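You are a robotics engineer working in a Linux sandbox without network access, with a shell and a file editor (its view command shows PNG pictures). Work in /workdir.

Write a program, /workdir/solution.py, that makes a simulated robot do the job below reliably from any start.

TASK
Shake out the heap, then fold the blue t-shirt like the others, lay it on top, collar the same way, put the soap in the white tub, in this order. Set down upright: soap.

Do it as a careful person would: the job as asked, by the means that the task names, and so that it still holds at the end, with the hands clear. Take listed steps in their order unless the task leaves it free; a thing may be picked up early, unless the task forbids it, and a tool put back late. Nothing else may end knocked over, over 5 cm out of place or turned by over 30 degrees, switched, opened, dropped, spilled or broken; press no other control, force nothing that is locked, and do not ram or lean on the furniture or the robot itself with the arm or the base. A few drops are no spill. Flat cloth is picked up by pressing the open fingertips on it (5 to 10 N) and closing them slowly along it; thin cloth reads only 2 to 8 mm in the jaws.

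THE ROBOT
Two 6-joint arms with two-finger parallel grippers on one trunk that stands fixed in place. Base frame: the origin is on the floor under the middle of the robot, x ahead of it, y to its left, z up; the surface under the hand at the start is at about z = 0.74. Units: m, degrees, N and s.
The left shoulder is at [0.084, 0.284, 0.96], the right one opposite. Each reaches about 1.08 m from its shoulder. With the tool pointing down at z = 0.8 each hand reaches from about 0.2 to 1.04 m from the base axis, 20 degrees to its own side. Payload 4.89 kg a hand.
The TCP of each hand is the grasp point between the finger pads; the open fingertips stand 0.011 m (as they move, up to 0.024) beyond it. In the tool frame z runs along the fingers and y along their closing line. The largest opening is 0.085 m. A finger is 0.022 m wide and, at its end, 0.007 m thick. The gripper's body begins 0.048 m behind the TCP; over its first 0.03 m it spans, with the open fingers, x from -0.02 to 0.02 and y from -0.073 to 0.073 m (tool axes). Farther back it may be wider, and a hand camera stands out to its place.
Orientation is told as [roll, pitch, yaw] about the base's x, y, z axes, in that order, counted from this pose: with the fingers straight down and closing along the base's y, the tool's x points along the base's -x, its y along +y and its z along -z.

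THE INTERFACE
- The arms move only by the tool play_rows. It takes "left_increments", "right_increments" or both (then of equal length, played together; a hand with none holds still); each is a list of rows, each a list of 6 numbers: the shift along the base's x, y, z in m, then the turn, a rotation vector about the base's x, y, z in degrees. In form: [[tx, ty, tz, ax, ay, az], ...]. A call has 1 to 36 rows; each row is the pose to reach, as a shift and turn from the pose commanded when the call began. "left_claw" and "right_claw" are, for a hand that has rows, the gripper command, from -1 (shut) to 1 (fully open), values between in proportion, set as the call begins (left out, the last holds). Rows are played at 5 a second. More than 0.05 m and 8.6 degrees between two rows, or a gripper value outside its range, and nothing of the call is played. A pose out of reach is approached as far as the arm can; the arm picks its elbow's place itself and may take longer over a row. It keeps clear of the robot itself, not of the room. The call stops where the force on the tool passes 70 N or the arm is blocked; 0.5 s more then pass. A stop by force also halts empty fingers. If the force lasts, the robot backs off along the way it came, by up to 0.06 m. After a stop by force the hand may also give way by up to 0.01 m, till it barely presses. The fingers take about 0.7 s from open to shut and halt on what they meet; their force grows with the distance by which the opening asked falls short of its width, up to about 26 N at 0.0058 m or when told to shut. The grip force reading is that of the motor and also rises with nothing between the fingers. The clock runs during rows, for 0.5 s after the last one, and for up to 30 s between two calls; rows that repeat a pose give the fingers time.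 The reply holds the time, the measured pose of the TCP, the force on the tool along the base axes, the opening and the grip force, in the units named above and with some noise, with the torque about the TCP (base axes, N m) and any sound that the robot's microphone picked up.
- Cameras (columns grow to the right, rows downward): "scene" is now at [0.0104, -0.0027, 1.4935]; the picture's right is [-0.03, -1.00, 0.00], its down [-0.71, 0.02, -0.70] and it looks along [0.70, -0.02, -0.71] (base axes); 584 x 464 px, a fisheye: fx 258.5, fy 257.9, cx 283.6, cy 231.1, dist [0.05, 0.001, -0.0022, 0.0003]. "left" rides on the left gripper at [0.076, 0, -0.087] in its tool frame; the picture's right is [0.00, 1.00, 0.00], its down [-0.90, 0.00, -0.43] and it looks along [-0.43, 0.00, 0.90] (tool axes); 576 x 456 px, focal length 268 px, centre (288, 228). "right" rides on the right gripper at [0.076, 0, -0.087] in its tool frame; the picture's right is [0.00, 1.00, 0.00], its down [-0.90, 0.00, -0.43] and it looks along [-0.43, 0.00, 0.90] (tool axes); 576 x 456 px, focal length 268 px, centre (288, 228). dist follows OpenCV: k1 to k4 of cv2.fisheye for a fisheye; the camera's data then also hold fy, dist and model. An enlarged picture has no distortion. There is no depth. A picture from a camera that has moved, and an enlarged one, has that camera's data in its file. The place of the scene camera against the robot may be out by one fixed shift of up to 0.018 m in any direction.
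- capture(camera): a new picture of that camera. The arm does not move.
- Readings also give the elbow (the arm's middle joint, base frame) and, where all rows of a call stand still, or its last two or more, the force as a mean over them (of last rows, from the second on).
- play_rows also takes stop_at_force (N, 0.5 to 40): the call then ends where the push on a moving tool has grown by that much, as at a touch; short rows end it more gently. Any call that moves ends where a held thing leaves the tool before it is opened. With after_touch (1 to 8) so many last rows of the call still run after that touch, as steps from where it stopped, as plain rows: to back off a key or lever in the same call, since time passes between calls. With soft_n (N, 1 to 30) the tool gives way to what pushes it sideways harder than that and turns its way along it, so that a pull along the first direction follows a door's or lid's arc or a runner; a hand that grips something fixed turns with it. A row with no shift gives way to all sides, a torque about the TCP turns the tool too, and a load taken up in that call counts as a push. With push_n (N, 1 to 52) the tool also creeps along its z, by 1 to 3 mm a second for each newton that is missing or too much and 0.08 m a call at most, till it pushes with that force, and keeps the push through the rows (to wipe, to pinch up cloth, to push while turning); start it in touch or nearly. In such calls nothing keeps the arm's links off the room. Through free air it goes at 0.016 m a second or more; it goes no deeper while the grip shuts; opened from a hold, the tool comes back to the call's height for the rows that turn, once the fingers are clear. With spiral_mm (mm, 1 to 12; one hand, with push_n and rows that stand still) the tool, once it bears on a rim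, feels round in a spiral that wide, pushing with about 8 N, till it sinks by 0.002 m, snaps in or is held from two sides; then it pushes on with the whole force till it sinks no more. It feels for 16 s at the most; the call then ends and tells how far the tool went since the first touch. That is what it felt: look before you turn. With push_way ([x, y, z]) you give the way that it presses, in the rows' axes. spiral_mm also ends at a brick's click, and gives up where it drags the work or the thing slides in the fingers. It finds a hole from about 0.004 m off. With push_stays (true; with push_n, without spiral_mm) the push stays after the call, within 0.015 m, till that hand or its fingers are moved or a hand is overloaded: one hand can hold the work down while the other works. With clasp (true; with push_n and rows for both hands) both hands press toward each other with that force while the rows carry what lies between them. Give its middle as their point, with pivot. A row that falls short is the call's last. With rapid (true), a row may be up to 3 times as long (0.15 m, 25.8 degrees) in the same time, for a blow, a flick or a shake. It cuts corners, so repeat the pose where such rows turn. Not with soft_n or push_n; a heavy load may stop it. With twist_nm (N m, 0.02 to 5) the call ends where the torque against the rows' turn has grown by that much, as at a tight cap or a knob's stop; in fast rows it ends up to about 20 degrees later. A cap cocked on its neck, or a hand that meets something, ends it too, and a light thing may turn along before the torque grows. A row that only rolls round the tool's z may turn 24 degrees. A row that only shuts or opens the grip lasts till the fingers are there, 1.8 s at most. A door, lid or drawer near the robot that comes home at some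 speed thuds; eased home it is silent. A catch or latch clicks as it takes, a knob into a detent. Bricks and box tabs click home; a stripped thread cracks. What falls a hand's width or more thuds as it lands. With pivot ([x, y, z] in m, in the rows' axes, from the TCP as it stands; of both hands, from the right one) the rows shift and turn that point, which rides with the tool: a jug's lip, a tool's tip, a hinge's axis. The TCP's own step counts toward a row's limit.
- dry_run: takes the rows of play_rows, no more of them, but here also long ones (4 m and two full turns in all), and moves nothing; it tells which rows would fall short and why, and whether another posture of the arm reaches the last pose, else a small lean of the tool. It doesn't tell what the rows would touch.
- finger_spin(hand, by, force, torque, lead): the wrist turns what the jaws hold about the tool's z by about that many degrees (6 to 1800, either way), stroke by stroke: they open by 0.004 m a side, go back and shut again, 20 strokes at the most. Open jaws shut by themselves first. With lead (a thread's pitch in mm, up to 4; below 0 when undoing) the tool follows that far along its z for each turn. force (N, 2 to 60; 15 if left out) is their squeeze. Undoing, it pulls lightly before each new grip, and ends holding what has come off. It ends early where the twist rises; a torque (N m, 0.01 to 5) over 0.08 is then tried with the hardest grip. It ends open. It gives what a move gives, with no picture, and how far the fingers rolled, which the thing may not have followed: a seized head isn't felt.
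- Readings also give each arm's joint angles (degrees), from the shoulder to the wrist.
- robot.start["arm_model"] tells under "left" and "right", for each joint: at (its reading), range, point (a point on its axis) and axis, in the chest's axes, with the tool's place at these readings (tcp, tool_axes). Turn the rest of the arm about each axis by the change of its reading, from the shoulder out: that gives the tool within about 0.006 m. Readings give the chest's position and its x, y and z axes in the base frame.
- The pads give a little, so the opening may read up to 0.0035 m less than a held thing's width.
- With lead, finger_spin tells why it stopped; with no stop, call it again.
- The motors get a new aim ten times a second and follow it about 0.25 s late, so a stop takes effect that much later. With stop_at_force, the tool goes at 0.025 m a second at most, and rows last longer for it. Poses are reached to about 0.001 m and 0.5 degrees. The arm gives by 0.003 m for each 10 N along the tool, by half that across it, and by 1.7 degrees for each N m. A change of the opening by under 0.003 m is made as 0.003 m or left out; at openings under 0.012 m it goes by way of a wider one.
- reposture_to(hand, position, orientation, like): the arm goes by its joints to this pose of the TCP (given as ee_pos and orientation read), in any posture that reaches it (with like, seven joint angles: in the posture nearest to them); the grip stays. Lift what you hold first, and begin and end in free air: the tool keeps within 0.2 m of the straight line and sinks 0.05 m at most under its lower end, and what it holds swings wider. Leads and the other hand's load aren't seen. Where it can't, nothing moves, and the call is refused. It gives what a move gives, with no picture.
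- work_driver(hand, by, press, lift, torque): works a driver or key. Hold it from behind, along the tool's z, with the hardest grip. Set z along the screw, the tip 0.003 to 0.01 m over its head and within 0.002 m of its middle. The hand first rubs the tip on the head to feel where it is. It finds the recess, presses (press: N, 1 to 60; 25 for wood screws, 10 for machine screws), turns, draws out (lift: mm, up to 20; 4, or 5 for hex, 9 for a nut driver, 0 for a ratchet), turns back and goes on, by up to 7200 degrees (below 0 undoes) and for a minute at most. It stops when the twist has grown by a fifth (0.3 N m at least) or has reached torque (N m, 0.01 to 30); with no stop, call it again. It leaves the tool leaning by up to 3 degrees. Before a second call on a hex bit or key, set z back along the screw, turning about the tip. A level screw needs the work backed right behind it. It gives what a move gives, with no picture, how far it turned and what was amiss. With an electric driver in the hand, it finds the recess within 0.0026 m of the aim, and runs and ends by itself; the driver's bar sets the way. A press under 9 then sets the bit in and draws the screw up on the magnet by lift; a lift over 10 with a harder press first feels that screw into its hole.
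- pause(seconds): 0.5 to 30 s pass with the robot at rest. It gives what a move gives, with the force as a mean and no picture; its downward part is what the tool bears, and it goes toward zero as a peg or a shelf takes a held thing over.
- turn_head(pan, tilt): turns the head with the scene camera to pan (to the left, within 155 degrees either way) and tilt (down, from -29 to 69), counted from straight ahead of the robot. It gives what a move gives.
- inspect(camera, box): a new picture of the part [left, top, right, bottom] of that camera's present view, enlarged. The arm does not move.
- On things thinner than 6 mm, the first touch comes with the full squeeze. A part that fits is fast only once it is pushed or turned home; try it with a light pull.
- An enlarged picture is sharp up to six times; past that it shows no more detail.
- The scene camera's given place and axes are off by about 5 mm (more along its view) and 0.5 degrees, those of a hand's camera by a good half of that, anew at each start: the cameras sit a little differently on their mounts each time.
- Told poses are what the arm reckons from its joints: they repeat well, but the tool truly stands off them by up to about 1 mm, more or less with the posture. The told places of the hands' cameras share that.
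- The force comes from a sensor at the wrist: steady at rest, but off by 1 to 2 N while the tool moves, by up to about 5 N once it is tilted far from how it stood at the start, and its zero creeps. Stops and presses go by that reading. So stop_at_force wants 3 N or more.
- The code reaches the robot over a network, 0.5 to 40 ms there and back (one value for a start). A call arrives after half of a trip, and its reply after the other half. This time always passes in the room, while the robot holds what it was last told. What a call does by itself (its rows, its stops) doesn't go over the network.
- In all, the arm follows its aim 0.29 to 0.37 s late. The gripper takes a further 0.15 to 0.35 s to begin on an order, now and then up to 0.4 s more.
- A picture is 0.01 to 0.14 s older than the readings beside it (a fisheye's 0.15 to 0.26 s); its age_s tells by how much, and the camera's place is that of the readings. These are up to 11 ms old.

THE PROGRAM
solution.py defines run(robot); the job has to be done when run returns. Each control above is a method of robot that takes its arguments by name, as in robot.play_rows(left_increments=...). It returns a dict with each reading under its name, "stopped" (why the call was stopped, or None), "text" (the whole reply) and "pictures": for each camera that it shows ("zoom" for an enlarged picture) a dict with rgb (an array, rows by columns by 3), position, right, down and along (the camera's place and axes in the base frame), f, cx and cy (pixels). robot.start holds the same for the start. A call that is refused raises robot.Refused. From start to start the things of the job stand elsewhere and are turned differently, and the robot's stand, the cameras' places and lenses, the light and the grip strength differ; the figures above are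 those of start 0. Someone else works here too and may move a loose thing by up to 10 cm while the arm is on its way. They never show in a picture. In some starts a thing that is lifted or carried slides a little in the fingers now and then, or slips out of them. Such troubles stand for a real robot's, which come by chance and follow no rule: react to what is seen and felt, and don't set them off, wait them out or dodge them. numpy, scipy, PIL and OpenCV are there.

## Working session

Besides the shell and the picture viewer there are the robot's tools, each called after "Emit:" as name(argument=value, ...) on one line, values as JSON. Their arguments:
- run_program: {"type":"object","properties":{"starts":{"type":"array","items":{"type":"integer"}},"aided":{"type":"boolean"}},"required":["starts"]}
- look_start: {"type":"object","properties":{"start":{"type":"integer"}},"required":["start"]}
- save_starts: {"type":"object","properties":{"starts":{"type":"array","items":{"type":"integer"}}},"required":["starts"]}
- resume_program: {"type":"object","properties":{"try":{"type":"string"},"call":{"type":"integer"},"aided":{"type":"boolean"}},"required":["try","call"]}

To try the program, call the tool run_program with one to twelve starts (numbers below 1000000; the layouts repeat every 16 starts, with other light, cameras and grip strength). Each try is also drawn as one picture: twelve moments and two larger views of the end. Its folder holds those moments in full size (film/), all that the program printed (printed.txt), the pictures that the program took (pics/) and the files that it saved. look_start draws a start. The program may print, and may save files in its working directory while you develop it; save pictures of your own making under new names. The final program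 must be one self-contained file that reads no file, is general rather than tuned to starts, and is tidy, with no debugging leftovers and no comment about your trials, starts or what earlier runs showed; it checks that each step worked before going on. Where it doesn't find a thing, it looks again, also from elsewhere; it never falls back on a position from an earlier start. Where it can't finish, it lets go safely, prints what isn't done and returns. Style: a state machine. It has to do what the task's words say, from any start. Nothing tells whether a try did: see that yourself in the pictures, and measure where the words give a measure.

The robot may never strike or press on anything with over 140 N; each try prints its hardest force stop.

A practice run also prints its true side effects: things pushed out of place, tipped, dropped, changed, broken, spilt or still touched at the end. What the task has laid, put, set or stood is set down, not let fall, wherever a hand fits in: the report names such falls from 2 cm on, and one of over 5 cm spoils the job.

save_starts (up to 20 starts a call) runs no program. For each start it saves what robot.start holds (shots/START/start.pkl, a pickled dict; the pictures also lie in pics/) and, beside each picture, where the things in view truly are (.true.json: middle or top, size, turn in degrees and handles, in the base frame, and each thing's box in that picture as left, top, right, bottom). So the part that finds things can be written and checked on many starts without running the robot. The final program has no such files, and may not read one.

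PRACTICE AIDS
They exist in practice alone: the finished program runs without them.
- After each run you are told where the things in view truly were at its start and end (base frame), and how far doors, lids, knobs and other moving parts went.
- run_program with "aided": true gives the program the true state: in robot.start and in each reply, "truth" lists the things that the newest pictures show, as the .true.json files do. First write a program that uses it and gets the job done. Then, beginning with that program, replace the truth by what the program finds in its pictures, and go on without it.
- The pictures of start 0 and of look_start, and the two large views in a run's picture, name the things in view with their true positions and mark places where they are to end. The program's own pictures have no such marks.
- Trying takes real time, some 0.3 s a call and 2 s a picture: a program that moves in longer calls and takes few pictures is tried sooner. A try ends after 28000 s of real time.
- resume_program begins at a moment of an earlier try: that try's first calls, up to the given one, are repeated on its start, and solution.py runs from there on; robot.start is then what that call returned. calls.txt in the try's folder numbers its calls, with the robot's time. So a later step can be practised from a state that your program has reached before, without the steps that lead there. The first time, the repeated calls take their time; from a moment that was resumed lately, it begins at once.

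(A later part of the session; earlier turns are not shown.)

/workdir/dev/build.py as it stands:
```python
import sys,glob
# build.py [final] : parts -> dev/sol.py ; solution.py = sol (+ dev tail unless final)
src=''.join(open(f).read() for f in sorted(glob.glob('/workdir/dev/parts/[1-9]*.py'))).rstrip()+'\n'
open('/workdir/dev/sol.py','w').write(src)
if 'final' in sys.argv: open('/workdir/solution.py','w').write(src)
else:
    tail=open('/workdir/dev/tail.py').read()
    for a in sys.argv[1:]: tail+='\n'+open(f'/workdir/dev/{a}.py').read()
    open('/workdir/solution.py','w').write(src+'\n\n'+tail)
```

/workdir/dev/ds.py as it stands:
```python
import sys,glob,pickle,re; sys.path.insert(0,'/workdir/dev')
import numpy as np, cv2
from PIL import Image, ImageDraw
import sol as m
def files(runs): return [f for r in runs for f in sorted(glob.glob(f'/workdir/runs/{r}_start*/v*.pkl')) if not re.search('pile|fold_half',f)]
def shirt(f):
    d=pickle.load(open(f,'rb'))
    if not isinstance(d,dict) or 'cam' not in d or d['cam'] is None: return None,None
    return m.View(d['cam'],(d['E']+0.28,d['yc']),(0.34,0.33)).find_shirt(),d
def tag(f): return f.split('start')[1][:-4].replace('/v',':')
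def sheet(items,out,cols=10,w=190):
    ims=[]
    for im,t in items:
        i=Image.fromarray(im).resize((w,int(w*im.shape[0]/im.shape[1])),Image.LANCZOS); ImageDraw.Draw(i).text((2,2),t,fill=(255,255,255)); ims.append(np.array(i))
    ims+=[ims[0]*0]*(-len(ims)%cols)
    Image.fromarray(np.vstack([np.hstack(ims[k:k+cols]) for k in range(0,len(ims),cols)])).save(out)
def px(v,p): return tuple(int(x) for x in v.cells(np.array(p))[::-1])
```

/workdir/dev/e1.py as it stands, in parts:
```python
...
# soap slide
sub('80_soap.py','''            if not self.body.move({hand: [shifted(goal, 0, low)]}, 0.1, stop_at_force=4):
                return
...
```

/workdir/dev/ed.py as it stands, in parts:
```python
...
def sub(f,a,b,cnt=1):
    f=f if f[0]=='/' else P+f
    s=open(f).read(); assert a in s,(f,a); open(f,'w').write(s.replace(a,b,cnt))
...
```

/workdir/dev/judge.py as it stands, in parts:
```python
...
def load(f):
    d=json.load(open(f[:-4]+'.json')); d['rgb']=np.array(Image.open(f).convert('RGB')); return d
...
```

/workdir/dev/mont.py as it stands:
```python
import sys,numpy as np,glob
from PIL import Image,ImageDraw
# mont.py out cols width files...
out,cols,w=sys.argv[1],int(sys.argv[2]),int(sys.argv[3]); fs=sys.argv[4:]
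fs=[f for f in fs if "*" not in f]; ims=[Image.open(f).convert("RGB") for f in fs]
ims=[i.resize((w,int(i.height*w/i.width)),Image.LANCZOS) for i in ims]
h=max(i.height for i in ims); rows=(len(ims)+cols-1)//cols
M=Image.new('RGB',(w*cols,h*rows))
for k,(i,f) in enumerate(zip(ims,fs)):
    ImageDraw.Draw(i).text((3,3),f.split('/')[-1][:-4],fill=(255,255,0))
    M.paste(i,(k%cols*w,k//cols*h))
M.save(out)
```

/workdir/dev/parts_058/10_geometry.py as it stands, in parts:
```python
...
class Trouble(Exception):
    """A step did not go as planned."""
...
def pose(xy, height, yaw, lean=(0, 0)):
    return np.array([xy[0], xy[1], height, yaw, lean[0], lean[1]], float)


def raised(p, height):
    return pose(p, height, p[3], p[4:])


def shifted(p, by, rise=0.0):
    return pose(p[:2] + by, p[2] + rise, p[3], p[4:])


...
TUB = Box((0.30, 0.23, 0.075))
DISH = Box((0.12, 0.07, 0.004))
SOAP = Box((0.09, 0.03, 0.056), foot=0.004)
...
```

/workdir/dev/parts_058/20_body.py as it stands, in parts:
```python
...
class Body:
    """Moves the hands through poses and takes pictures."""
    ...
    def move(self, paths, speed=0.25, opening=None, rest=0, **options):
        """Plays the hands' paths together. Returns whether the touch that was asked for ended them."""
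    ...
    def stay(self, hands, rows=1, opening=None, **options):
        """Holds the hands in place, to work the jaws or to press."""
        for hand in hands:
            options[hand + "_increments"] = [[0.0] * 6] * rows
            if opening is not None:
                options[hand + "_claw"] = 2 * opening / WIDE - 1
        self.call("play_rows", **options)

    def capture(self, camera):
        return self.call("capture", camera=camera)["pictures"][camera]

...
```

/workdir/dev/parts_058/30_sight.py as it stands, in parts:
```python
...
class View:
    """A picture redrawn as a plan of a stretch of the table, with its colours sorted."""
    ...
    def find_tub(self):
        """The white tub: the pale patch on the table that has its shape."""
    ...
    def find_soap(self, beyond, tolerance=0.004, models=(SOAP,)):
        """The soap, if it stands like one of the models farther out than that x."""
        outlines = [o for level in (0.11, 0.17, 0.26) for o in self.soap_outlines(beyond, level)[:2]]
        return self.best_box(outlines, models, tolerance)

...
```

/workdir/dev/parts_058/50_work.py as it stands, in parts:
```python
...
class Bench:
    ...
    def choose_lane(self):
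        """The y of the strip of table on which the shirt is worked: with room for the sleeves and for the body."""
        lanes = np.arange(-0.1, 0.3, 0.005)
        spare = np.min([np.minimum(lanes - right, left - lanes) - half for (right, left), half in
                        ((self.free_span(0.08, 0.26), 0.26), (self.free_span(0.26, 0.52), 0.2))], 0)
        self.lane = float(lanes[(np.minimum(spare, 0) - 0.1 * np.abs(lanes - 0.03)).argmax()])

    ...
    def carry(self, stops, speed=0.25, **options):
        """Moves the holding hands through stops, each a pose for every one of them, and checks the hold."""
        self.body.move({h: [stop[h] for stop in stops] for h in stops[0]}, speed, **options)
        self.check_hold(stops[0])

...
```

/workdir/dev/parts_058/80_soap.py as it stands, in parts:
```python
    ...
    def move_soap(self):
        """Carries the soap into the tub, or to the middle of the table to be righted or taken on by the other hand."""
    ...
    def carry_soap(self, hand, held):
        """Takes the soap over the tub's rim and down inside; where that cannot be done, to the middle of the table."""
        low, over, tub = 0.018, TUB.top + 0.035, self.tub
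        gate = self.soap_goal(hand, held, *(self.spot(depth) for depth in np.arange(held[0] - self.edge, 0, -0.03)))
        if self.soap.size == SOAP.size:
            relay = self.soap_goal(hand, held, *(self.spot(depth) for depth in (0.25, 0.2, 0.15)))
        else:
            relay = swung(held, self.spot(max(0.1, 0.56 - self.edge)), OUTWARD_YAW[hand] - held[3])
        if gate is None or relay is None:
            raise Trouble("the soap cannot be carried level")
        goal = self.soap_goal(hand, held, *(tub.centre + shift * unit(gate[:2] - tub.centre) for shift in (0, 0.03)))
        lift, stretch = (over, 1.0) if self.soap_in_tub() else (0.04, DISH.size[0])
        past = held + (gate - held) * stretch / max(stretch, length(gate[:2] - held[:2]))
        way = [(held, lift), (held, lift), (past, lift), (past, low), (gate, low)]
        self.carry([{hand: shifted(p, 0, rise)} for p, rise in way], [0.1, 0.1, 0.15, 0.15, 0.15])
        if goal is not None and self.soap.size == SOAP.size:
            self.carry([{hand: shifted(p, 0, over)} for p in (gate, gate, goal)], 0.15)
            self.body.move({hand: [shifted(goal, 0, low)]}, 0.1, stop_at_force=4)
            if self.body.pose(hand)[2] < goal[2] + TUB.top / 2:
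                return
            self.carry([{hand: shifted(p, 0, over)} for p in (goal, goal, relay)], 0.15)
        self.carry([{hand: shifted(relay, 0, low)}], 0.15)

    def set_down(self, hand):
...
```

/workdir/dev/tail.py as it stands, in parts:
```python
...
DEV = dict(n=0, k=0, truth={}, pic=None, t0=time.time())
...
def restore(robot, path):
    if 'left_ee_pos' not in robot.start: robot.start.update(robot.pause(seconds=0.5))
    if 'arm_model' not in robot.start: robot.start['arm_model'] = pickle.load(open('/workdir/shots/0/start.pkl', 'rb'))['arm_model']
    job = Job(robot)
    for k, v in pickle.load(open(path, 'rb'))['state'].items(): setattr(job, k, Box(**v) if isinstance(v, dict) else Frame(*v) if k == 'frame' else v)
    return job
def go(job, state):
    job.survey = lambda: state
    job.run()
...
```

View /workdir/runs/058_start1052/film.png

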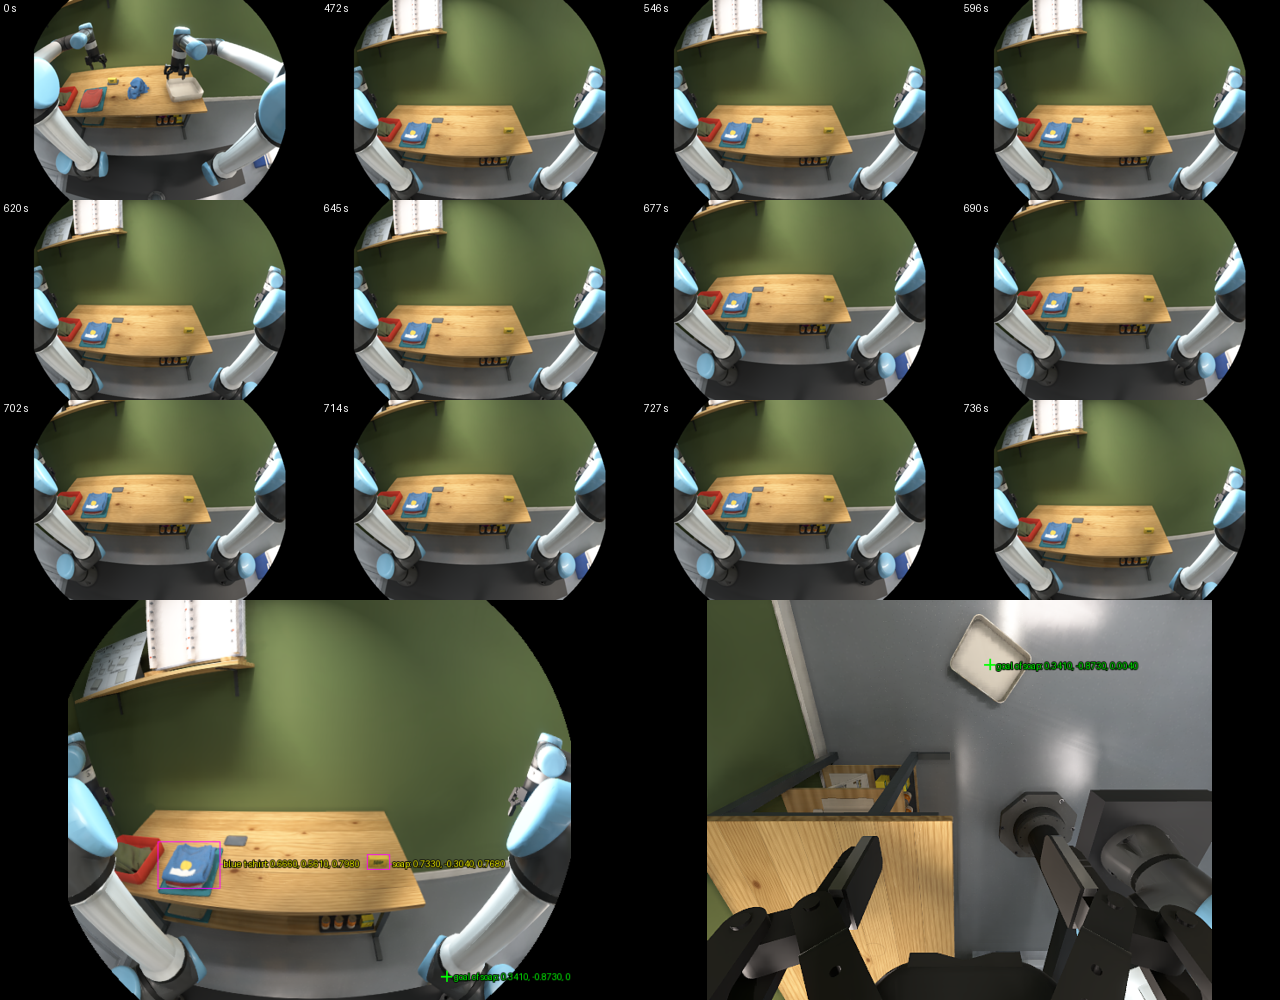

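```bash
cd /workdir/runs/058_start1052; ls; ls pics | grep png | sed -n '30,75p' | tr '\n' ' '; sed -n '165,235p' calls.txt | cut -c1-220
```

```text
calls.txt
film
film.png
pics
printed.txt
solution.py
124_zoom.png 137_right.png 138_left.png 139_zoom.png 152_right.png 153_left.png 154_zoom.png 159_right.png 160_left.png 161_zoom.png 171_right.png 172_left.png 173_zoom.png 182_right.png 183_left.png 184_zoom.png 186_scene.png 187_zoom.png 193_scene.png 194_zoom.png 199_right.png 200_left.png 201_zoom.png 203_left.png 204_zoom.png 218_left.png 219_zoom.png 221_right.png 223_left.png 225_left.png 236_right.png 238_left.png 241_right.png 253_right.png 256_scene.png 258_scene.png 260_scene.png 262_scene.png 264_left.png 265_right.png 267_right.png 270_scene.png 272_scene.png 274_scene.png 276_scene.png 278_left.png 165 332.8 s play_rows
166 334.9 s play_rows
167 334.9 s capture
168 335.0 s capture
169 335.1 s inspect
170 337.0 s play_rows
171 337.0 s capture
172 337.1 s inspect
173 340.2 s play_rows
174 342.9 s play_rows
175 346.0 s play_rows
176 349.1 s play_rows
177 354.4 s play_rows
178 356.2 s play_rows
179 357.7 s play_rows
180 359.6 s play_rows
181 361.1 s play_rows
182 362.6 s play_rows
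183 366.0 s play_rows
184 366.0 s capture
185 366.0 s inspect
186 368.0 s play_rows
187 368.0 s capture
188 371.3 s play_rows
189 371.3 s capture
190 376.0 s play_rows
191 376.0 s capture
192 377.1 s play_rows
193 380.1 s play_rows
194 382.0 s play_rows
195 385.9 s play_rows
196 387.6 s play_rows
197 389.4 s play_rows
198 391.1 s play_rows
199 392.8 s play_rows
200 396.6 s play_rows
201 396.6 s capture
202 400.0 s play_rows
203 400.1 s capture
204 404.8 s play_rows
205 404.8 s capture
206 406.1 s play_rows
207 409.0 s play_rows
208 410.7 s play_rows
209 412.8 s play_rows
210 417.3 s play_rows
211 420.9 s play_rows
212 421.9 s play_rows
213 423.1 s play_rows
214 424.9 s play_rows
215 427.4 s play_rows
216 427.4 s capture
217 429.7 s play_rows
218 430.7 s turn_head
219 430.7 s capture
220 432.1 s turn_head
221 432.1 s capture
222 433.7 s turn_head
223 433.7 s capture
224 435.1 s turn_head
225 435.1 s capture
226 437.2 s play_rows
227 437.2 s capture
228 437.3 s capture
229 439.4 s play_rows
230 439.5 s capture
231 441.8 s play_rows
232 443.0 s turn_head
233 443.0 s capture
234 444.3 s turn_head
235 444.3 s capture
```

```bash
cd /workdir/dev; d=../runs/058_start1052; ls $d/film; python3 mont.py v/a.png 4 350 $d/pics/{199_right,221_right,223_left,225_left,236_right,238_left,241_right,253_right}.png; for f in 221_right 236_right 238_left 241_right 253_right; do python3 -c "
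import json; c=json.load(open('$d/pics/$f.json')); print('$f',c['position'],c['along'],c['down'])"; done; cat replay.py | head -60
```

```text
00_0s.png
01_472s.png
02_546s.png
03_596s.png
04_620s.png
05_645s.png
06_677s.png
07_690s.png
08_702s.png
09_714s.png
10_727s.png
11_736s.png
221_right [0.7331, -0.3639, 1.2699] [0.0043, 0.4272, -0.9042] [-0.0032, 0.9042, 0.4272]
236_right [0.7327, -0.3632, 1.2697] [0.0023, 0.4325, -0.9016] [-0.0015, 0.9016, 0.4325]
238_left [0.697, 0.1713, 1.1315] [-0.0018, -0.4314, -0.9021] [0.0007, -0.9021, 0.4314]
241_right [0.7535, 0.0418, 0.9677] [0.0285, 0.4299, -0.9024] [0.0595, 0.9005, 0.4309]
253_right [0.7332, -0.3641, 1.27] [0.0032, 0.4314, -0.9021] [0.0017, 0.9021, 0.4314]
from judge import *
def looks(d):
    zs=sorted(glob.glob(d+'/pics/*_zoom.png'),key=lambda f:int(f.split('/')[-1].split('_')[0]))
    return [(int(z.split('/')[-1].split('_')[0]),load(z)) for z in zs]
if __name__=='__main__':
    d=f'/workdir/runs/{sys.argv[1]}'; items=[]
    for n,p in looks(d):
        if abs(p['right'][0])<0.5: continue
        c=np.array(p['position'][:2])+[0.07,0]; c=np.array([p['position'][0]+0.08,p['position'][1]-0.146])
        items.append((m.View(p,c,(0.34,0.33)).rgb,str(n)))
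    a,b=(int(x) for x in sys.argv[2:4]); sheet(items[a:b],'/workdir/dev/v/'+sys.argv[4]+'.png',8,235)
```

View /workdir/dev/v/a.png

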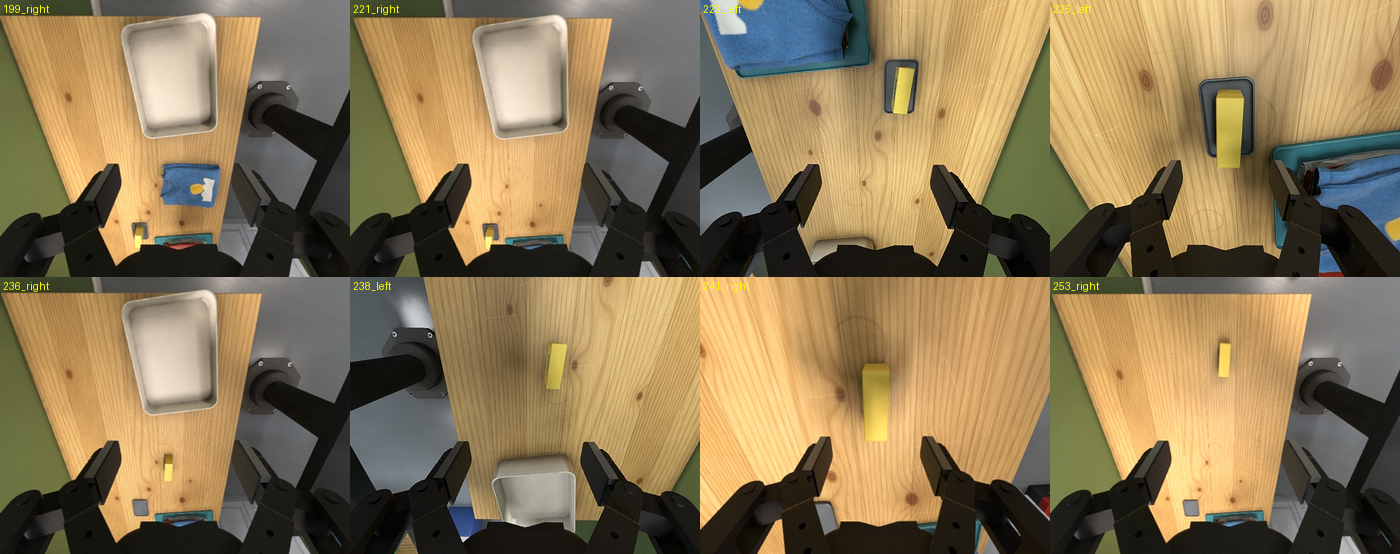

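```bash
cd /workdir/dev; cat > x16.py <<'E'
import json, glob
def loadpic(f):
    c = json.load(open(f[:-4] + '.json')); c['rgb'] = np.array(Image.open(f).convert('RGB')); return c
def main(robot):
    job = restore(robot, sorted(glob.glob('/workdir/runs/057_start604/v01*.pkl'))[0])
    job.dish = replace(DISH, centre=job.soap.centre, yaw=job.soap.yaw); job.steps_done = 3
    d = '/workdir/runs/058_start1052/pics/'
    job.tub = View(loadpic(d + '236_right.png'), job.tub.centre, (0.32, 0.32), grain=0.003).find_tub()
    job.soap = View(loadpic(d + '238_left.png'), (0.757, 0.115), (0.17, 0.17), grain=0.001).find_soap(job.edge)
    job.choose_lane(); print(job.tub, job.soap, job.lane)
    inner = Body.call
    def call(s, name, **k):
        r = inner(s, name, **k)
        if name == 'play_rows':
            r2 = robot.capture(camera='scene'); DEV['k'] += 1
            Image.fromarray(r2['pictures']['scene']['rgb']).save('w%02d.png' % DEV['k'])
            print('   TRUTH', DEV['k'], [(t['name'], t.get('centre') or t.get('top'), t.get('yaw')) for t in r2.get('truth') or [] if 'tub' in t['name'] or 'soap' in t['name']])
        return r
    Body.call = call
    job.move_soap()
E
python3 build.py x16
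```

```text
(no output)
```

Emit:
resume_program(try="058_start1052", call=203, aided=true)

```text
start 1052: the program ran to its end; ended at 427 s after 21 calls; force stops 0; side effects: none; picture: runs/059_start1052/film.png
truly, at the start (base frame, m): blue t-shirt middle [0.765, 0.13, 0.775], its own corners (two of the hem, then the upper outer ends) [[0.684, 0.135, 0.742], [0.76, 0.153, 0.741], [0.782, 0.032, 0.741], [0.704, 0.203, 0.743]], the middle of its top edge [0.856, 0.077, 0.741], 17% lying open; soap middle [0.901, 0.401, 0.772], turned 85.0 degrees; wash tub top [0.731, -0.302, 0.744], turned -83.0 degrees; white tub middle [0.731, -0.302, 0.777], turned -83.0 degrees; folded red t-shirt middle [0.672, 0.564, 0.775], turned -84.0 degrees; folded white t-shirt middle [0.682, 0.571, 0.754], turned -86.0 degrees; t-shirt tray middle [0.676, 0.565, 0.746], turned -85.0 degrees; small dish middle [0.901, 0.401, 0.745], turned 90.0 degrees
truly, at the end (base frame, m): blue t-shirt middle [0.666, 0.561, 0.798], its own corners (two of the hem, then the upper outer ends) [[0.78, 0.626, 0.797], [0.772, 0.495, 0.791], [0.684, 0.507, 0.792], [0.651, 0.632, 0.794]], the middle of its top edge [0.788, 0.58, 0.789], 28% lying open; soap middle [0.733, -0.303, 0.768], turned 87.0 degrees
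```

```bash
cd /workdir/runs/059_start1052; cp /workdir/dev/solution_058.py /workdir/solution.py; cut -c1-300 log.txt; cd /workdir/dev; python3 - <<'E'
from PIL import Image
import glob
for f in sorted(glob.glob('/workdir/runs/059_start1052/w*.png')):
    Image.open(f).crop((230,120,500,330)).resize((540,420)).save('v/c_'+f.split('/')[-1])
E
python3 mont.py v/a.png 4 350 v/c_w*.png
```

```text
Box(size=(0.3, 0.23, 0.075), foot=0.0, centre=array([ 0.73254701, -0.30774126]), yaw=np.float64(-82.31545357639665)) Box(size=(0.09, 0.03, 0.056), foot=0.004, centre=array([0.75850162, 0.11751186]), yaw=np.float64(86.20305497386522)) 0.11500000000000019
STATE move_soap  t400 real 1035 call 0
  #1 t405 l(0.480 0.701 0.400|-90 0 -0) F0,-0,-0 o70.4 r(0.757 0.118 0.118|86 -0 -0) F0,-0,1 o70.4
   TRUTH 1 [('soap', [0.757, 0.118, 0.768], 86.0), ('wash tub', [0.731, -0.302, 0.744], -83.0), ('white tub', [0.731, -0.302, 0.777], -83.0)]
  #3 t406 r(0.758 0.113 0.073|86 -0 -0) F0,0,1 o70.4
   TRUTH 2 [('soap', [0.757, 0.118, 0.768], 86.0), ('wash tub', [0.731, -0.302, 0.744], -83.0), ('white tub', [0.731, -0.302, 0.777], -83.0)]
  #4 t409 r(0.758 0.113 0.017|87 -0 0) F-0,0,1 o70.4
   TRUTH 3 [('soap', [0.757, 0.118, 0.768], 86.0), ('wash tub', [0.731, -0.302, 0.744], -83.0), ('white tub', [0.731, -0.302, 0.777], -83.0)]
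  #5 t411 r(0.758 0.113 0.018|87 -0 0) F-0,0,1 o30.1
   TRUTH 4 [('soap', [0.758, 0.118, 0.768], 87.0), ('wash tub', [0.731, -0.302, 0.744], -83.0), ('white tub', [0.731, -0.302, 0.777], -83.0)]
  #6 t413 r(0.758 0.115 0.048|86 0 0) F-4,-2,20 o30.1
   TRUTH 5 [('soap', [0.758, 0.12, 0.768], 87.0), ('wash tub', [0.731, -0.302, 0.744], -83.0), ('white tub', [0.731, -0.302, 0.777], -83.0)]
  #7 t418 r(0.732 -0.308 0.116|86 -0 0) F-0,1,-1 o30.1
   TRUTH 6 [('soap', [0.733, -0.303, 0.836], 86.0)]
  #8 t422 r(0.733 -0.308 0.048|87 -0 0) F0,0,0 o30.1 heard: thud stopped in row 5 (right hand): the force on the tool changed by as much as was asked; the commanded pose now lies on the row's line, as far along as the tool got
   TRUTH 7 [('soap', [0.733, -0.303, 0.768], 87.0)]
  #9 t423 r(0.733 -0.308 0.048|87 -0 1) F-0,0,-0 o30.1 stopped in row 2 (right hand): the force on the tool changed by as much as was asked; the commanded pose now lies on the row's line, as far along as the tool got
   TRUTH 8 [('soap', [0.733, -0.303, 0.768], 87.0)]
  #10 t425 r(0.733 -0.308 0.048|87 -0 1) F-0,0,1 o55.7
   TRUTH 9 [('soap', [0.733, -0.303, 0.768], 87.0)]
  #11 t426 r(0.733 -0.309 0.148|87 -0 1) F-0,0,1 o55.7
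   TRUTH 10 [('soap', [0.733, -0.303, 0.768], 87.0)]
END real 1059
```

View /workdir/dev/v/a.png

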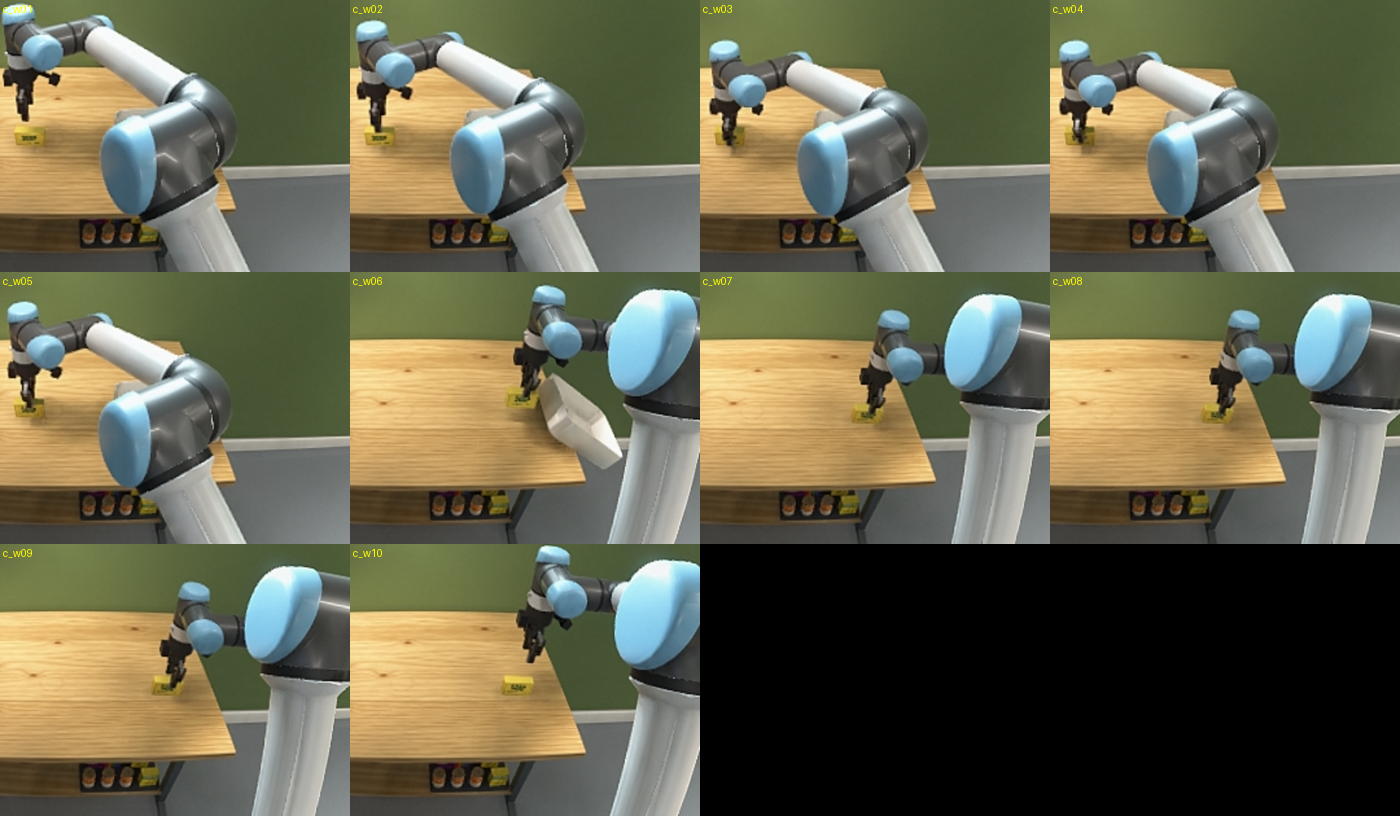

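```bash
cd /workdir/dev; python3 - <<'E'
from ed import *
sub('80_soap.py','''        """Takes the soap over the tub's rim and down inside; where that cannot be done, to the middle of the table."""
        low, over, tub = 0.018, TUB.top + 0.035, self.tub
''','''        """Takes the soap over the tub's rim and down inside; where that cannot be done, to the middle of the table."""
        low, tub = 0.018, self.tub
        over = TUB.top + SOAP.top               # clears the rim however far the soap slides down in the fingers
''')
sub('80_soap.py','''        way = [(held, lift), (held, lift), (past, lift), (past, low), (gate, low)]
        self.carry([{hand: shifted(p, 0, rise)} for p, rise in way], [0.1, 0.1, 0.15, 0.15, 0.15])
        if goal is not None and self.soap.size == SOAP.size:
            self.carry([{hand: shifted(p, 0, over)} for p in (gate, gate, goal)], 0.15)
            self.body.move({hand: [shifted(goal, 0, low)]}, 0.1, stop_at_force=4)
            if self.body.pose(hand)[2] < goal[2] + TUB.top / 2:
                return
            self.carry([{hand: shifted(p, 0, over)} for p in (goal, goal, relay)], 0.15)
        self.carry([{hand: shifted(relay, 0, low)}], 0.15)
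''','''        self.carry([{hand: shifted(p, 0, lift)} for p in (held, held, past)], [0.1, 0.1, 0.15])
        if self.body.move({hand: [shifted(past, 0, low)]}, 0.1, stop_at_force=4):
            raise Trouble("the soap has slid in the fingers")
        self.carry([{hand: shifted(gate, 0, low)}], 0.15)
        if goal is None or self.soap.size != SOAP.size:
            self.carry([{hand: shifted(relay, 0, low)}], 0.15)
            return
        self.carry([{hand: shifted(p, 0, over)} for p in (gate, gate, goal)], 0.15)
        self.body.move({hand: [shifted(goal, 0, low)]}, 0.1, stop_at_force=4)
        if self.body.pose(hand)[2] > goal[2] + SOAP.size[2]:
            self.carry([{hand: shifted(p, 0, over)} for p in (goal, goal, relay)], 0.15)
''')
sub('x16.py' if False else '/workdir/dev/x16.py','    job.move_soap()\n','    go(job, job.move_soap)\n')
E
python3 build.py x16; python3 judge.py 058
```

```text
1048 pile [0.523 0.429] [0.236 0.212] shirt [0.238 0.213] corner off 0.004 turn 0.2 out 0.009 fill 0.98 sun 0.149 -0.004 crease 0.060
1049 pile [0.626 0.424] [0.233 0.21 ] shirt [0.234 0.225] corner off 0.012 turn 1.1 out 0.005 fill 0.98 sun 0.149 0.013 crease 0.071
1050 pile [0.57  0.509] [0.231 0.209] shirt [0.233 0.219] corner off 0.009 turn -1.1 out 0.007 fill 0.98 sun 0.146 0.014 crease 0.060
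1051 pile [0.531 0.602] [0.234 0.211] shirt [0.234 0.215] corner off 0.010 turn 1.7 out 0.005 fill 0.99 sun 0.152 0.008 crease 0.077
1052 pile [0.676 0.563] [0.232 0.21 ] shirt [0.237 0.218] corner off 0.008 turn -0.5 out 0.008 fill 0.98 sun 0.146 0.003 crease 0.068
1053 pile [0.613 0.463] [0.232 0.21 ] shirt [0.235 0.207] corner off 0.005 turn 0.2 out 0.005 fill 0.98 sun 0.155 -0.003 crease 0.107
Traceback (most recent call last):
  File "/workdir/dev/judge.py", line 14, in <module>
    pile=next(filter(None,(m.View(load(z),c,(0.25,0.25),m.PILE.foot,0.001).find_pile() for z in zs[-2::-1])))
StopIteration
```

Emit:
resume_program(try="058_start1052", call=203, aided=true)

```text
start 1052: the program ran to its end; ended at 438 s after 33 calls; force stops 0; side effects: none; picture: runs/060_start1052/film.png
truly, at the start (base frame, m): blue t-shirt middle [0.765, 0.13, 0.775], its own corners (two of the hem, then the upper outer ends) [[0.684, 0.135, 0.742], [0.76, 0.153, 0.741], [0.782, 0.032, 0.741], [0.704, 0.203, 0.743]], the middle of its top edge [0.856, 0.077, 0.741], 17% lying open; soap middle [0.901, 0.401, 0.772], turned 85.0 degrees; wash tub top [0.731, -0.302, 0.744], turned -83.0 degrees; white tub middle [0.731, -0.302, 0.777], turned -83.0 degrees; folded red t-shirt middle [0.672, 0.564, 0.775], turned -84.0 degrees; folded white t-shirt middle [0.682, 0.571, 0.754], turned -86.0 degrees; t-shirt tray middle [0.676, 0.565, 0.746], turned -85.0 degrees; small dish middle [0.901, 0.401, 0.745], turned 90.0 degrees
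truly, at the end (base frame, m): blue t-shirt middle [0.666, 0.561, 0.798], its own corners (two of the hem, then the upper outer ends) [[0.78, 0.626, 0.797], [0.772, 0.495, 0.791], [0.684, 0.507, 0.792], [0.651, 0.632, 0.794]], the middle of its top edge [0.788, 0.58, 0.789], 28% lying open; soap middle [0.733, -0.303, 0.772], turned 87.0 degrees; wash tub top [0.731, -0.302, 0.744], turned -83.0 degrees
```

View /workdir/dev/v/a.png

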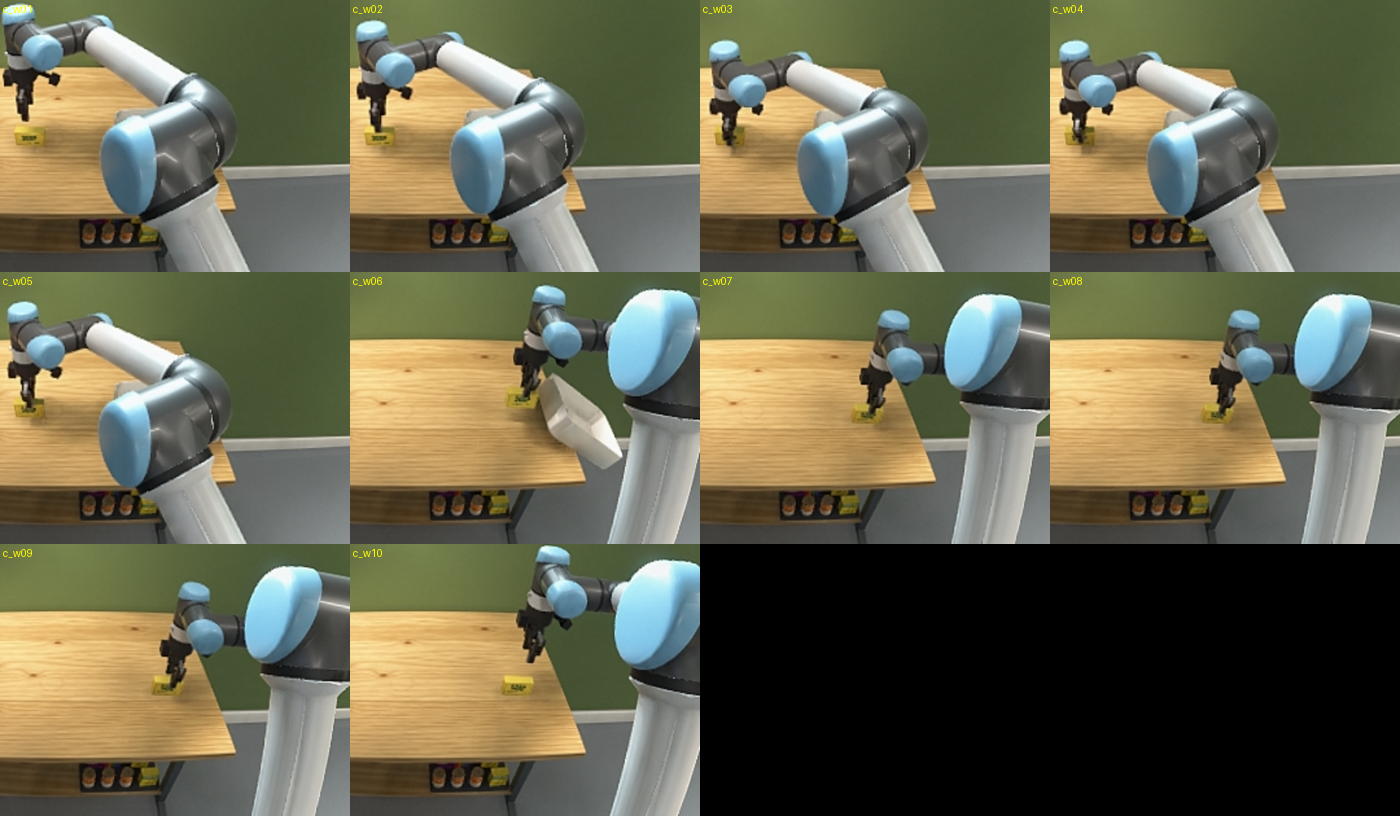

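```bash
cd /workdir/dev; cut -c1-200 ../runs/060_start1052/log.txt | grep -v TRUTH; cat judge.py
```

```text
Box(size=(0.3, 0.23, 0.075), foot=0.0, centre=array([ 0.73254701, -0.30774126]), yaw=np.float64(-82.31545357639665)) Box(size=(0.09, 0.03, 0.056), foot=0.004, centre=array([0.75850162, 0.11751186]), y
STATE move_soap  t400 real 0 call 0
  #1 t404 l(0.480 0.700 0.400|-90 0 -0) F0,0,0 o70.4 r(0.758 0.117 0.118|86 -0 -0) F-0,0,1 o70.4
  #3 t406 r(0.757 0.113 0.073|86 0 -0) F0,0,1 o70.4
  #4 t409 r(0.757 0.113 0.018|86 0 0) F0,0,1 o70.4
  #5 t411 r(0.757 0.113 0.018|86 0 0) F-0,0,1 o30.1
  #6 t413 r(0.757 0.115 0.057|86 0 0) F0,0,-0 o30.1
  #7 t414 r(0.757 0.115 0.036|86 0 0) F-0,0,-1 o30.1
  #8 t416 r(0.757 0.115 0.036|86 0 0) F-0,0,-0 o30.1
  #9 t420 r(0.733 -0.308 0.153|86 0 0) F-0,0,-1 o30.1
  #10 t426 r(0.733 -0.308 0.036|86 0 0) F-0,0,-0 o30.1
  #11 t428 r(0.733 -0.307 0.026|86 0 0) F0,1,-0 o30.1 stopped in row 5 (right hand): the force on the tool changed by as much as was asked; the commanded pose now lies on the row's line, as far along 
  #12 t429 r(0.733 -0.307 0.026|86 0 0) F-0,1,1 o55.7
  #13 t431 r(0.732 -0.308 0.126|86 0 0) F-0,1,1 o55.7
Action 1: move_soap
STATE check_soap  t431 real 27 call 13
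  #14 t434 l(0.480 0.700 0.400|-90 0 -0) F0,0,0 o85.1 r(0.733 -0.287 0.420|90 -0 -0) F-0,0,1 o85.1
  #16 t436 l(0.480 0.700 0.400|-90 0 0) F0,0,0 o85.1 r(0.673 -0.288 0.280|90 -0 0) F0,0,1 o85.1
  #18 t438 l(0.480 0.700 0.400|-90 -0 -0) F0,0,0 o85.1 r(0.480 -0.700 0.400|90 0 0) F0,1,0 o85.1
END real 33
from ds import *
import json
def load(f):
    d=json.load(open(f[:-4]+'.json')); d['rgb']=np.array(Image.open(f).convert('RGB')); return d
def aim(p,h=0.03):
    H,W=p['rgb'].shape[:2]; ray=np.array(p['along'])+np.array(p['right'])*(W/2-p['cx'])/p['f']+np.array(p['down'])*(H/2-p['cy'])/p['f']
    return (np.array(p['position'])+ray*(0.74+h-p['position'][2])/ray[2])[:2]
if __name__=='__main__':
    items=[]
    for d in sorted(glob.glob(f'/workdir/runs/{sys.argv[1]}_start*')):
        if d.endswith('1014'): continue
        zs=sorted(glob.glob(d+'/pics/*_zoom.png'),key=lambda f:int(f.split('/')[-1].split('_')[0]))
        last=load(zs[-1]); c=aim(last)
        pile=next(filter(None,(m.View(load(z),c,(0.25,0.25),m.PILE.foot,0.001).find_pile() for z in zs[-2::-1])))
        v=m.View(last,pile.centre,(0.2,0.2),pile.top+0.006,0.001); s=v.find_shirt(); p=s.packet(pile.yaw,v.height)
        up,left=p.frame.measure(p.sun)
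        print(d[-4:],'pile',pile.centre.round(3),np.round(pile.size[:2],3),'shirt',np.round(p.box.size[:2],3),'corner off %.3f'%np.abs((p.box.corners()-pile.corners())@pile.axes.T).max(),'turn %.1f'%(p.box.yaw-pile.yaw),'out %.3f fill %.2f sun %.3f %.3f crease %.3f'%(p.sticks_out,m.area_of(p.outline)/np.prod(p.box.size[:2]),p.box.size[0]/2-up,left,s.creases(p.box)))
        im=v.rgb.copy(); cv2.polylines(im,[np.round(v.cells(pile.corners())[:,::-1]).astype(np.int32)],True,(255,255,255),1)
        items.append((im,d[-4:]))
    sheet(items,'/workdir/dev/v/a.png',4,470)
```

```bash
cd /workdir/dev; sed -i 's/^        last=load(zs\[-1\]); c=aim(last)/        while load(zs[-1])["position"][2]<1.2: zs.pop()\n        last=load(zs[-1]); c=aim(last)/' judge.py; python3 judge.py 058; cp v/a.png v/j58.png; python3 - <<'E'
s=open('x16.py').read()
s=s.replace("    go(job, job.move_soap)\n","""    carry = job.carry; n = [0]
    def slide(hand):
        p = job.body.pose(hand); low = raised(p, 0.018)
        job.body.move({hand: [low]}, 0.1); job.body.stay([hand], 1, 0.05)
        job.body.move({hand: [raised(p, 0.049)]}, 0.1); job.body.stay([hand], 1, 0.0); print('STAGED SLIDE')
    def staged(stops, *a, **k):
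        n[0] += 1
        if n[0] in (1, 4): slide(next(iter(stops[0])))
        carry(stops, *a, **k)
    job.carry = staged
    go(job, job.move_soap)
""")
open('x17.py','w').write(s)
E
python3 build.py x17
```

```text
1048 pile [0.523 0.429] [0.236 0.212] shirt [0.238 0.213] corner off 0.004 turn 0.2 out 0.009 fill 0.98 sun 0.149 -0.004 crease 0.060
1049 pile [0.626 0.424] [0.233 0.21 ] shirt [0.234 0.225] corner off 0.012 turn 1.1 out 0.005 fill 0.98 sun 0.149 0.013 crease 0.071
1050 pile [0.57  0.509] [0.231 0.209] shirt [0.233 0.219] corner off 0.009 turn -1.1 out 0.007 fill 0.98 sun 0.146 0.014 crease 0.060
1051 pile [0.531 0.602] [0.234 0.211] shirt [0.234 0.215] corner off 0.010 turn 1.7 out 0.005 fill 0.99 sun 0.152 0.008 crease 0.077
1052 pile [0.676 0.563] [0.232 0.21 ] shirt [0.237 0.218] corner off 0.008 turn -0.5 out 0.008 fill 0.98 sun 0.146 0.003 crease 0.068
1053 pile [0.613 0.463] [0.232 0.21 ] shirt [0.235 0.207] corner off 0.005 turn 0.2 out 0.005 fill 0.98 sun 0.155 -0.003 crease 0.107
1054 pile [0.663 0.459] [0.236 0.213] shirt [0.24  0.229] corner off 0.013 turn -1.5 out 0.008 fill 0.97 sun 0.157 0.003 crease 0.111
1055 pile [0.682 0.446] [0.235 0.212] shirt [0.232 0.22 ] corner off 0.007 turn -0.6 out 0.007 fill 0.99 sun 0.147 -0.005 crease 0.090
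1056 pile [0.513 0.502] [0.234 0.211] shirt [0.233 0.217] corner off 0.004 turn 0.1 out 0.004 fill 0.99 sun 0.143 0.006 crease 0.094
1057 pile [0.539 0.43 ] [0.237 0.213] shirt [0.237 0.223] corner off 0.010 turn 1.2 out 0.004 fill 0.98 sun 0.146 0.003 crease 0.081
1058 pile [0.629 0.374] [0.234 0.211] shirt [0.236 0.224] corner off 0.011 turn -0.8 out 0.004 fill 0.98 sun 0.152 0.008 crease 0.076
1059 pile [0.679 0.526] [0.236 0.213] shirt [0.236 0.216] corner off 0.011 turn -1.8 out 0.009 fill 0.98 sun 0.149 0.003 crease 0.078
```

Emit:
resume_program(try="058_start1052", call=203, aided=true)

```text
start 1052: the program ran to its end; ended at 473 s after 74 calls; force stops 0; side effects: none; picture: runs/061_start1052/film.png
truly, at the start (base frame, m): blue t-shirt middle [0.765, 0.13, 0.775], its own corners (two of the hem, then the upper outer ends) [[0.684, 0.135, 0.742], [0.76, 0.153, 0.741], [0.782, 0.032, 0.741], [0.704, 0.203, 0.743]], the middle of its top edge [0.856, 0.077, 0.741], 17% lying open; soap middle [0.901, 0.401, 0.772], turned 85.0 degrees; wash tub top [0.731, -0.302, 0.744], turned -83.0 degrees; white tub middle [0.731, -0.302, 0.777], turned -83.0 degrees; folded red t-shirt middle [0.672, 0.564, 0.775], turned -84.0 degrees; folded white t-shirt middle [0.682, 0.571, 0.754], turned -86.0 degrees; t-shirt tray middle [0.676, 0.565, 0.746], turned -85.0 degrees; small dish middle [0.901, 0.401, 0.745], turned 90.0 degrees
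truly, at the end (base frame, m): blue t-shirt middle [0.666, 0.561, 0.798], its own corners (two of the hem, then the upper outer ends) [[0.78, 0.626, 0.797], [0.772, 0.495, 0.791], [0.684, 0.507, 0.792], [0.651, 0.632, 0.794]], the middle of its top edge [0.788, 0.58, 0.789], 28% lying open; soap middle [0.733, -0.303, 0.772], turned 86.0 degrees; wash tub top [0.731, -0.302, 0.744], turned -83.0 degrees
```

```bash
cd /workdir/dev; python3 build.py final; cut -c1-170 ../runs/061_start1052/log.txt | grep -v TRUTH
```

```text
Box(size=(0.3, 0.23, 0.075), foot=0.0, centre=array([ 0.73254701, -0.30774126]), yaw=np.float64(-82.31545357639665)) Box(size=(0.09, 0.03, 0.056), foot=0.004, centre=arra
STATE move_soap  t400 real 0 call 0
  #1 t405 l(0.480 0.700 0.400|-90 0 -0) F0,-0,0 o70.4 r(0.757 0.117 0.118|86 -0 -0) F-0,0,1 o70.4
  #3 t406 r(0.758 0.113 0.073|86 0 0) F0,1,1 o70.4
  #4 t409 r(0.758 0.114 0.017|86 0 -0) F-0,0,1 o70.4
  #5 t412 r(0.758 0.114 0.017|86 -0 -0) F-0,1,1 o30.1
  #6 t413 r(0.758 0.114 0.018|86 -0 -0) F-0,0,1 o30.1
  #7 t414 r(0.758 0.114 0.018|86 -0 -0) F-0,0,1 o50.4
  #8 t416 r(0.758 0.114 0.049|86 0 -0) F-0,0,1 o50.4
  #9 t417 r(0.758 0.114 0.050|86 0 -0) F0,0,1 o30.1
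STAGED SLIDE
  #10 t419 r(0.758 0.115 0.057|86 0 -0) F-0,0,-1 o30.1
  #11 t420 r(0.758 0.115 0.050|86 0 -0) F-0,0,2 o30.1 stopped in row 2 (right hand): the force on the tool changed by as much as was asked; the commanded pose now lies on
  #12 t422 r(0.758 0.115 0.050|86 0 -0) F0,0,2 o30.1 stopped in row 3 (right hand): the force on the tool changed by as much as was asked; the commanded pose now lies on 
  #13 t423 r(0.758 0.115 0.050|86 0 -0) F-0,0,1 o55.7
  #14 t425 r(0.758 0.115 0.150|86 0 -0) F-0,1,1 o55.7
move_soap: the soap has slid in the fingers
Action 1: move_soap
STATE check_soap  t425 real 23 call 14
  #15 t428 l(0.480 0.700 0.400|-90 0 -0) F-0,0,0 o85.1 r(0.732 -0.287 0.420|90 -0 0) F0,1,1 o85.1
  #17 t431 l(0.697 0.095 0.280|-90 -0 0) F0,0,0 o85.1 r(0.480 -0.701 0.401|90 -0 0) F0,0,1 o85.1
STATE move_soap  t431 real 29 call 18
  #19 t435 l(0.480 0.701 0.401|-90 -0 -0) F0,0,0 o70.4 r(0.760 0.120 0.117|86 0 0) F-0,1,1 o70.4
  #21 t436 r(0.759 0.114 0.073|86 0 0) F-0,0,1 o70.4
  #22 t439 r(0.759 0.114 0.018|86 0 0) F-0,1,1 o70.4
  #23 t441 r(0.759 0.114 0.017|86 -0 0) F-0,1,1 o30.1
  #24 t443 r(0.759 0.116 0.058|86 0 0) F0,0,-1 o30.1
  #25 t444 r(0.759 0.115 0.036|86 0 0) F0,1,-0 o30.1
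  #26 t446 r(0.759 0.115 0.035|86 0 0) F0,0,-0 o30.1
  #27 t447 r(0.759 0.115 0.018|86 0 0) F-0,0,-0 o30.1
  #28 t448 r(0.759 0.115 0.018|86 0 0) F-0,1,1 o50.4
  #29 t449 r(0.759 0.115 0.049|86 0 0) F-0,1,1 o50.4
  #30 t451 r(0.759 0.115 0.049|86 0 0) F0,0,1 o30.1
STAGED SLIDE
  #31 t456 r(0.731 -0.307 0.152|86 -0 -0) F-0,1,-1 o30.1
  #32 t461 r(0.733 -0.308 0.053|86 0 0) F0,1,2 o30.1 stopped in row 6 (right hand): the force on the tool changed by as much as was asked; the commanded pose now lies on 
  #33 t462 r(0.733 -0.308 0.053|86 0 0) F0,0,2 o30.1 stopped in row 3 (right hand): the force on the tool changed by as much as was asked; the commanded pose now lies on 
  #34 t464 r(0.733 -0.308 0.053|86 0 0) F-0,0,1 o55.7
  #35 t466 r(0.733 -0.308 0.153|86 0 0) F-0,0,0 o55.7
Action 2: move_soap
STATE check_soap  t466 real 61 call 35
  #36 t469 l(0.480 0.700 0.400|-90 -0 -0) F0,0,0 o85.1 r(0.732 -0.288 0.420|90 -0 -0) F-0,1,0 o85.1
  #38 t471 l(0.480 0.700 0.400|-90 -0 -0) F-0,0,0 o85.1 r(0.673 -0.288 0.280|90 -0 0) F0,1,1 o85.1
  #40 t473 l(0.480 0.701 0.400|-90 -0 0) F-0,1,0 o85.1 r(0.480 -0.700 0.400|90 -0 -0) F-0,1,1 o85.1
END real 67
```

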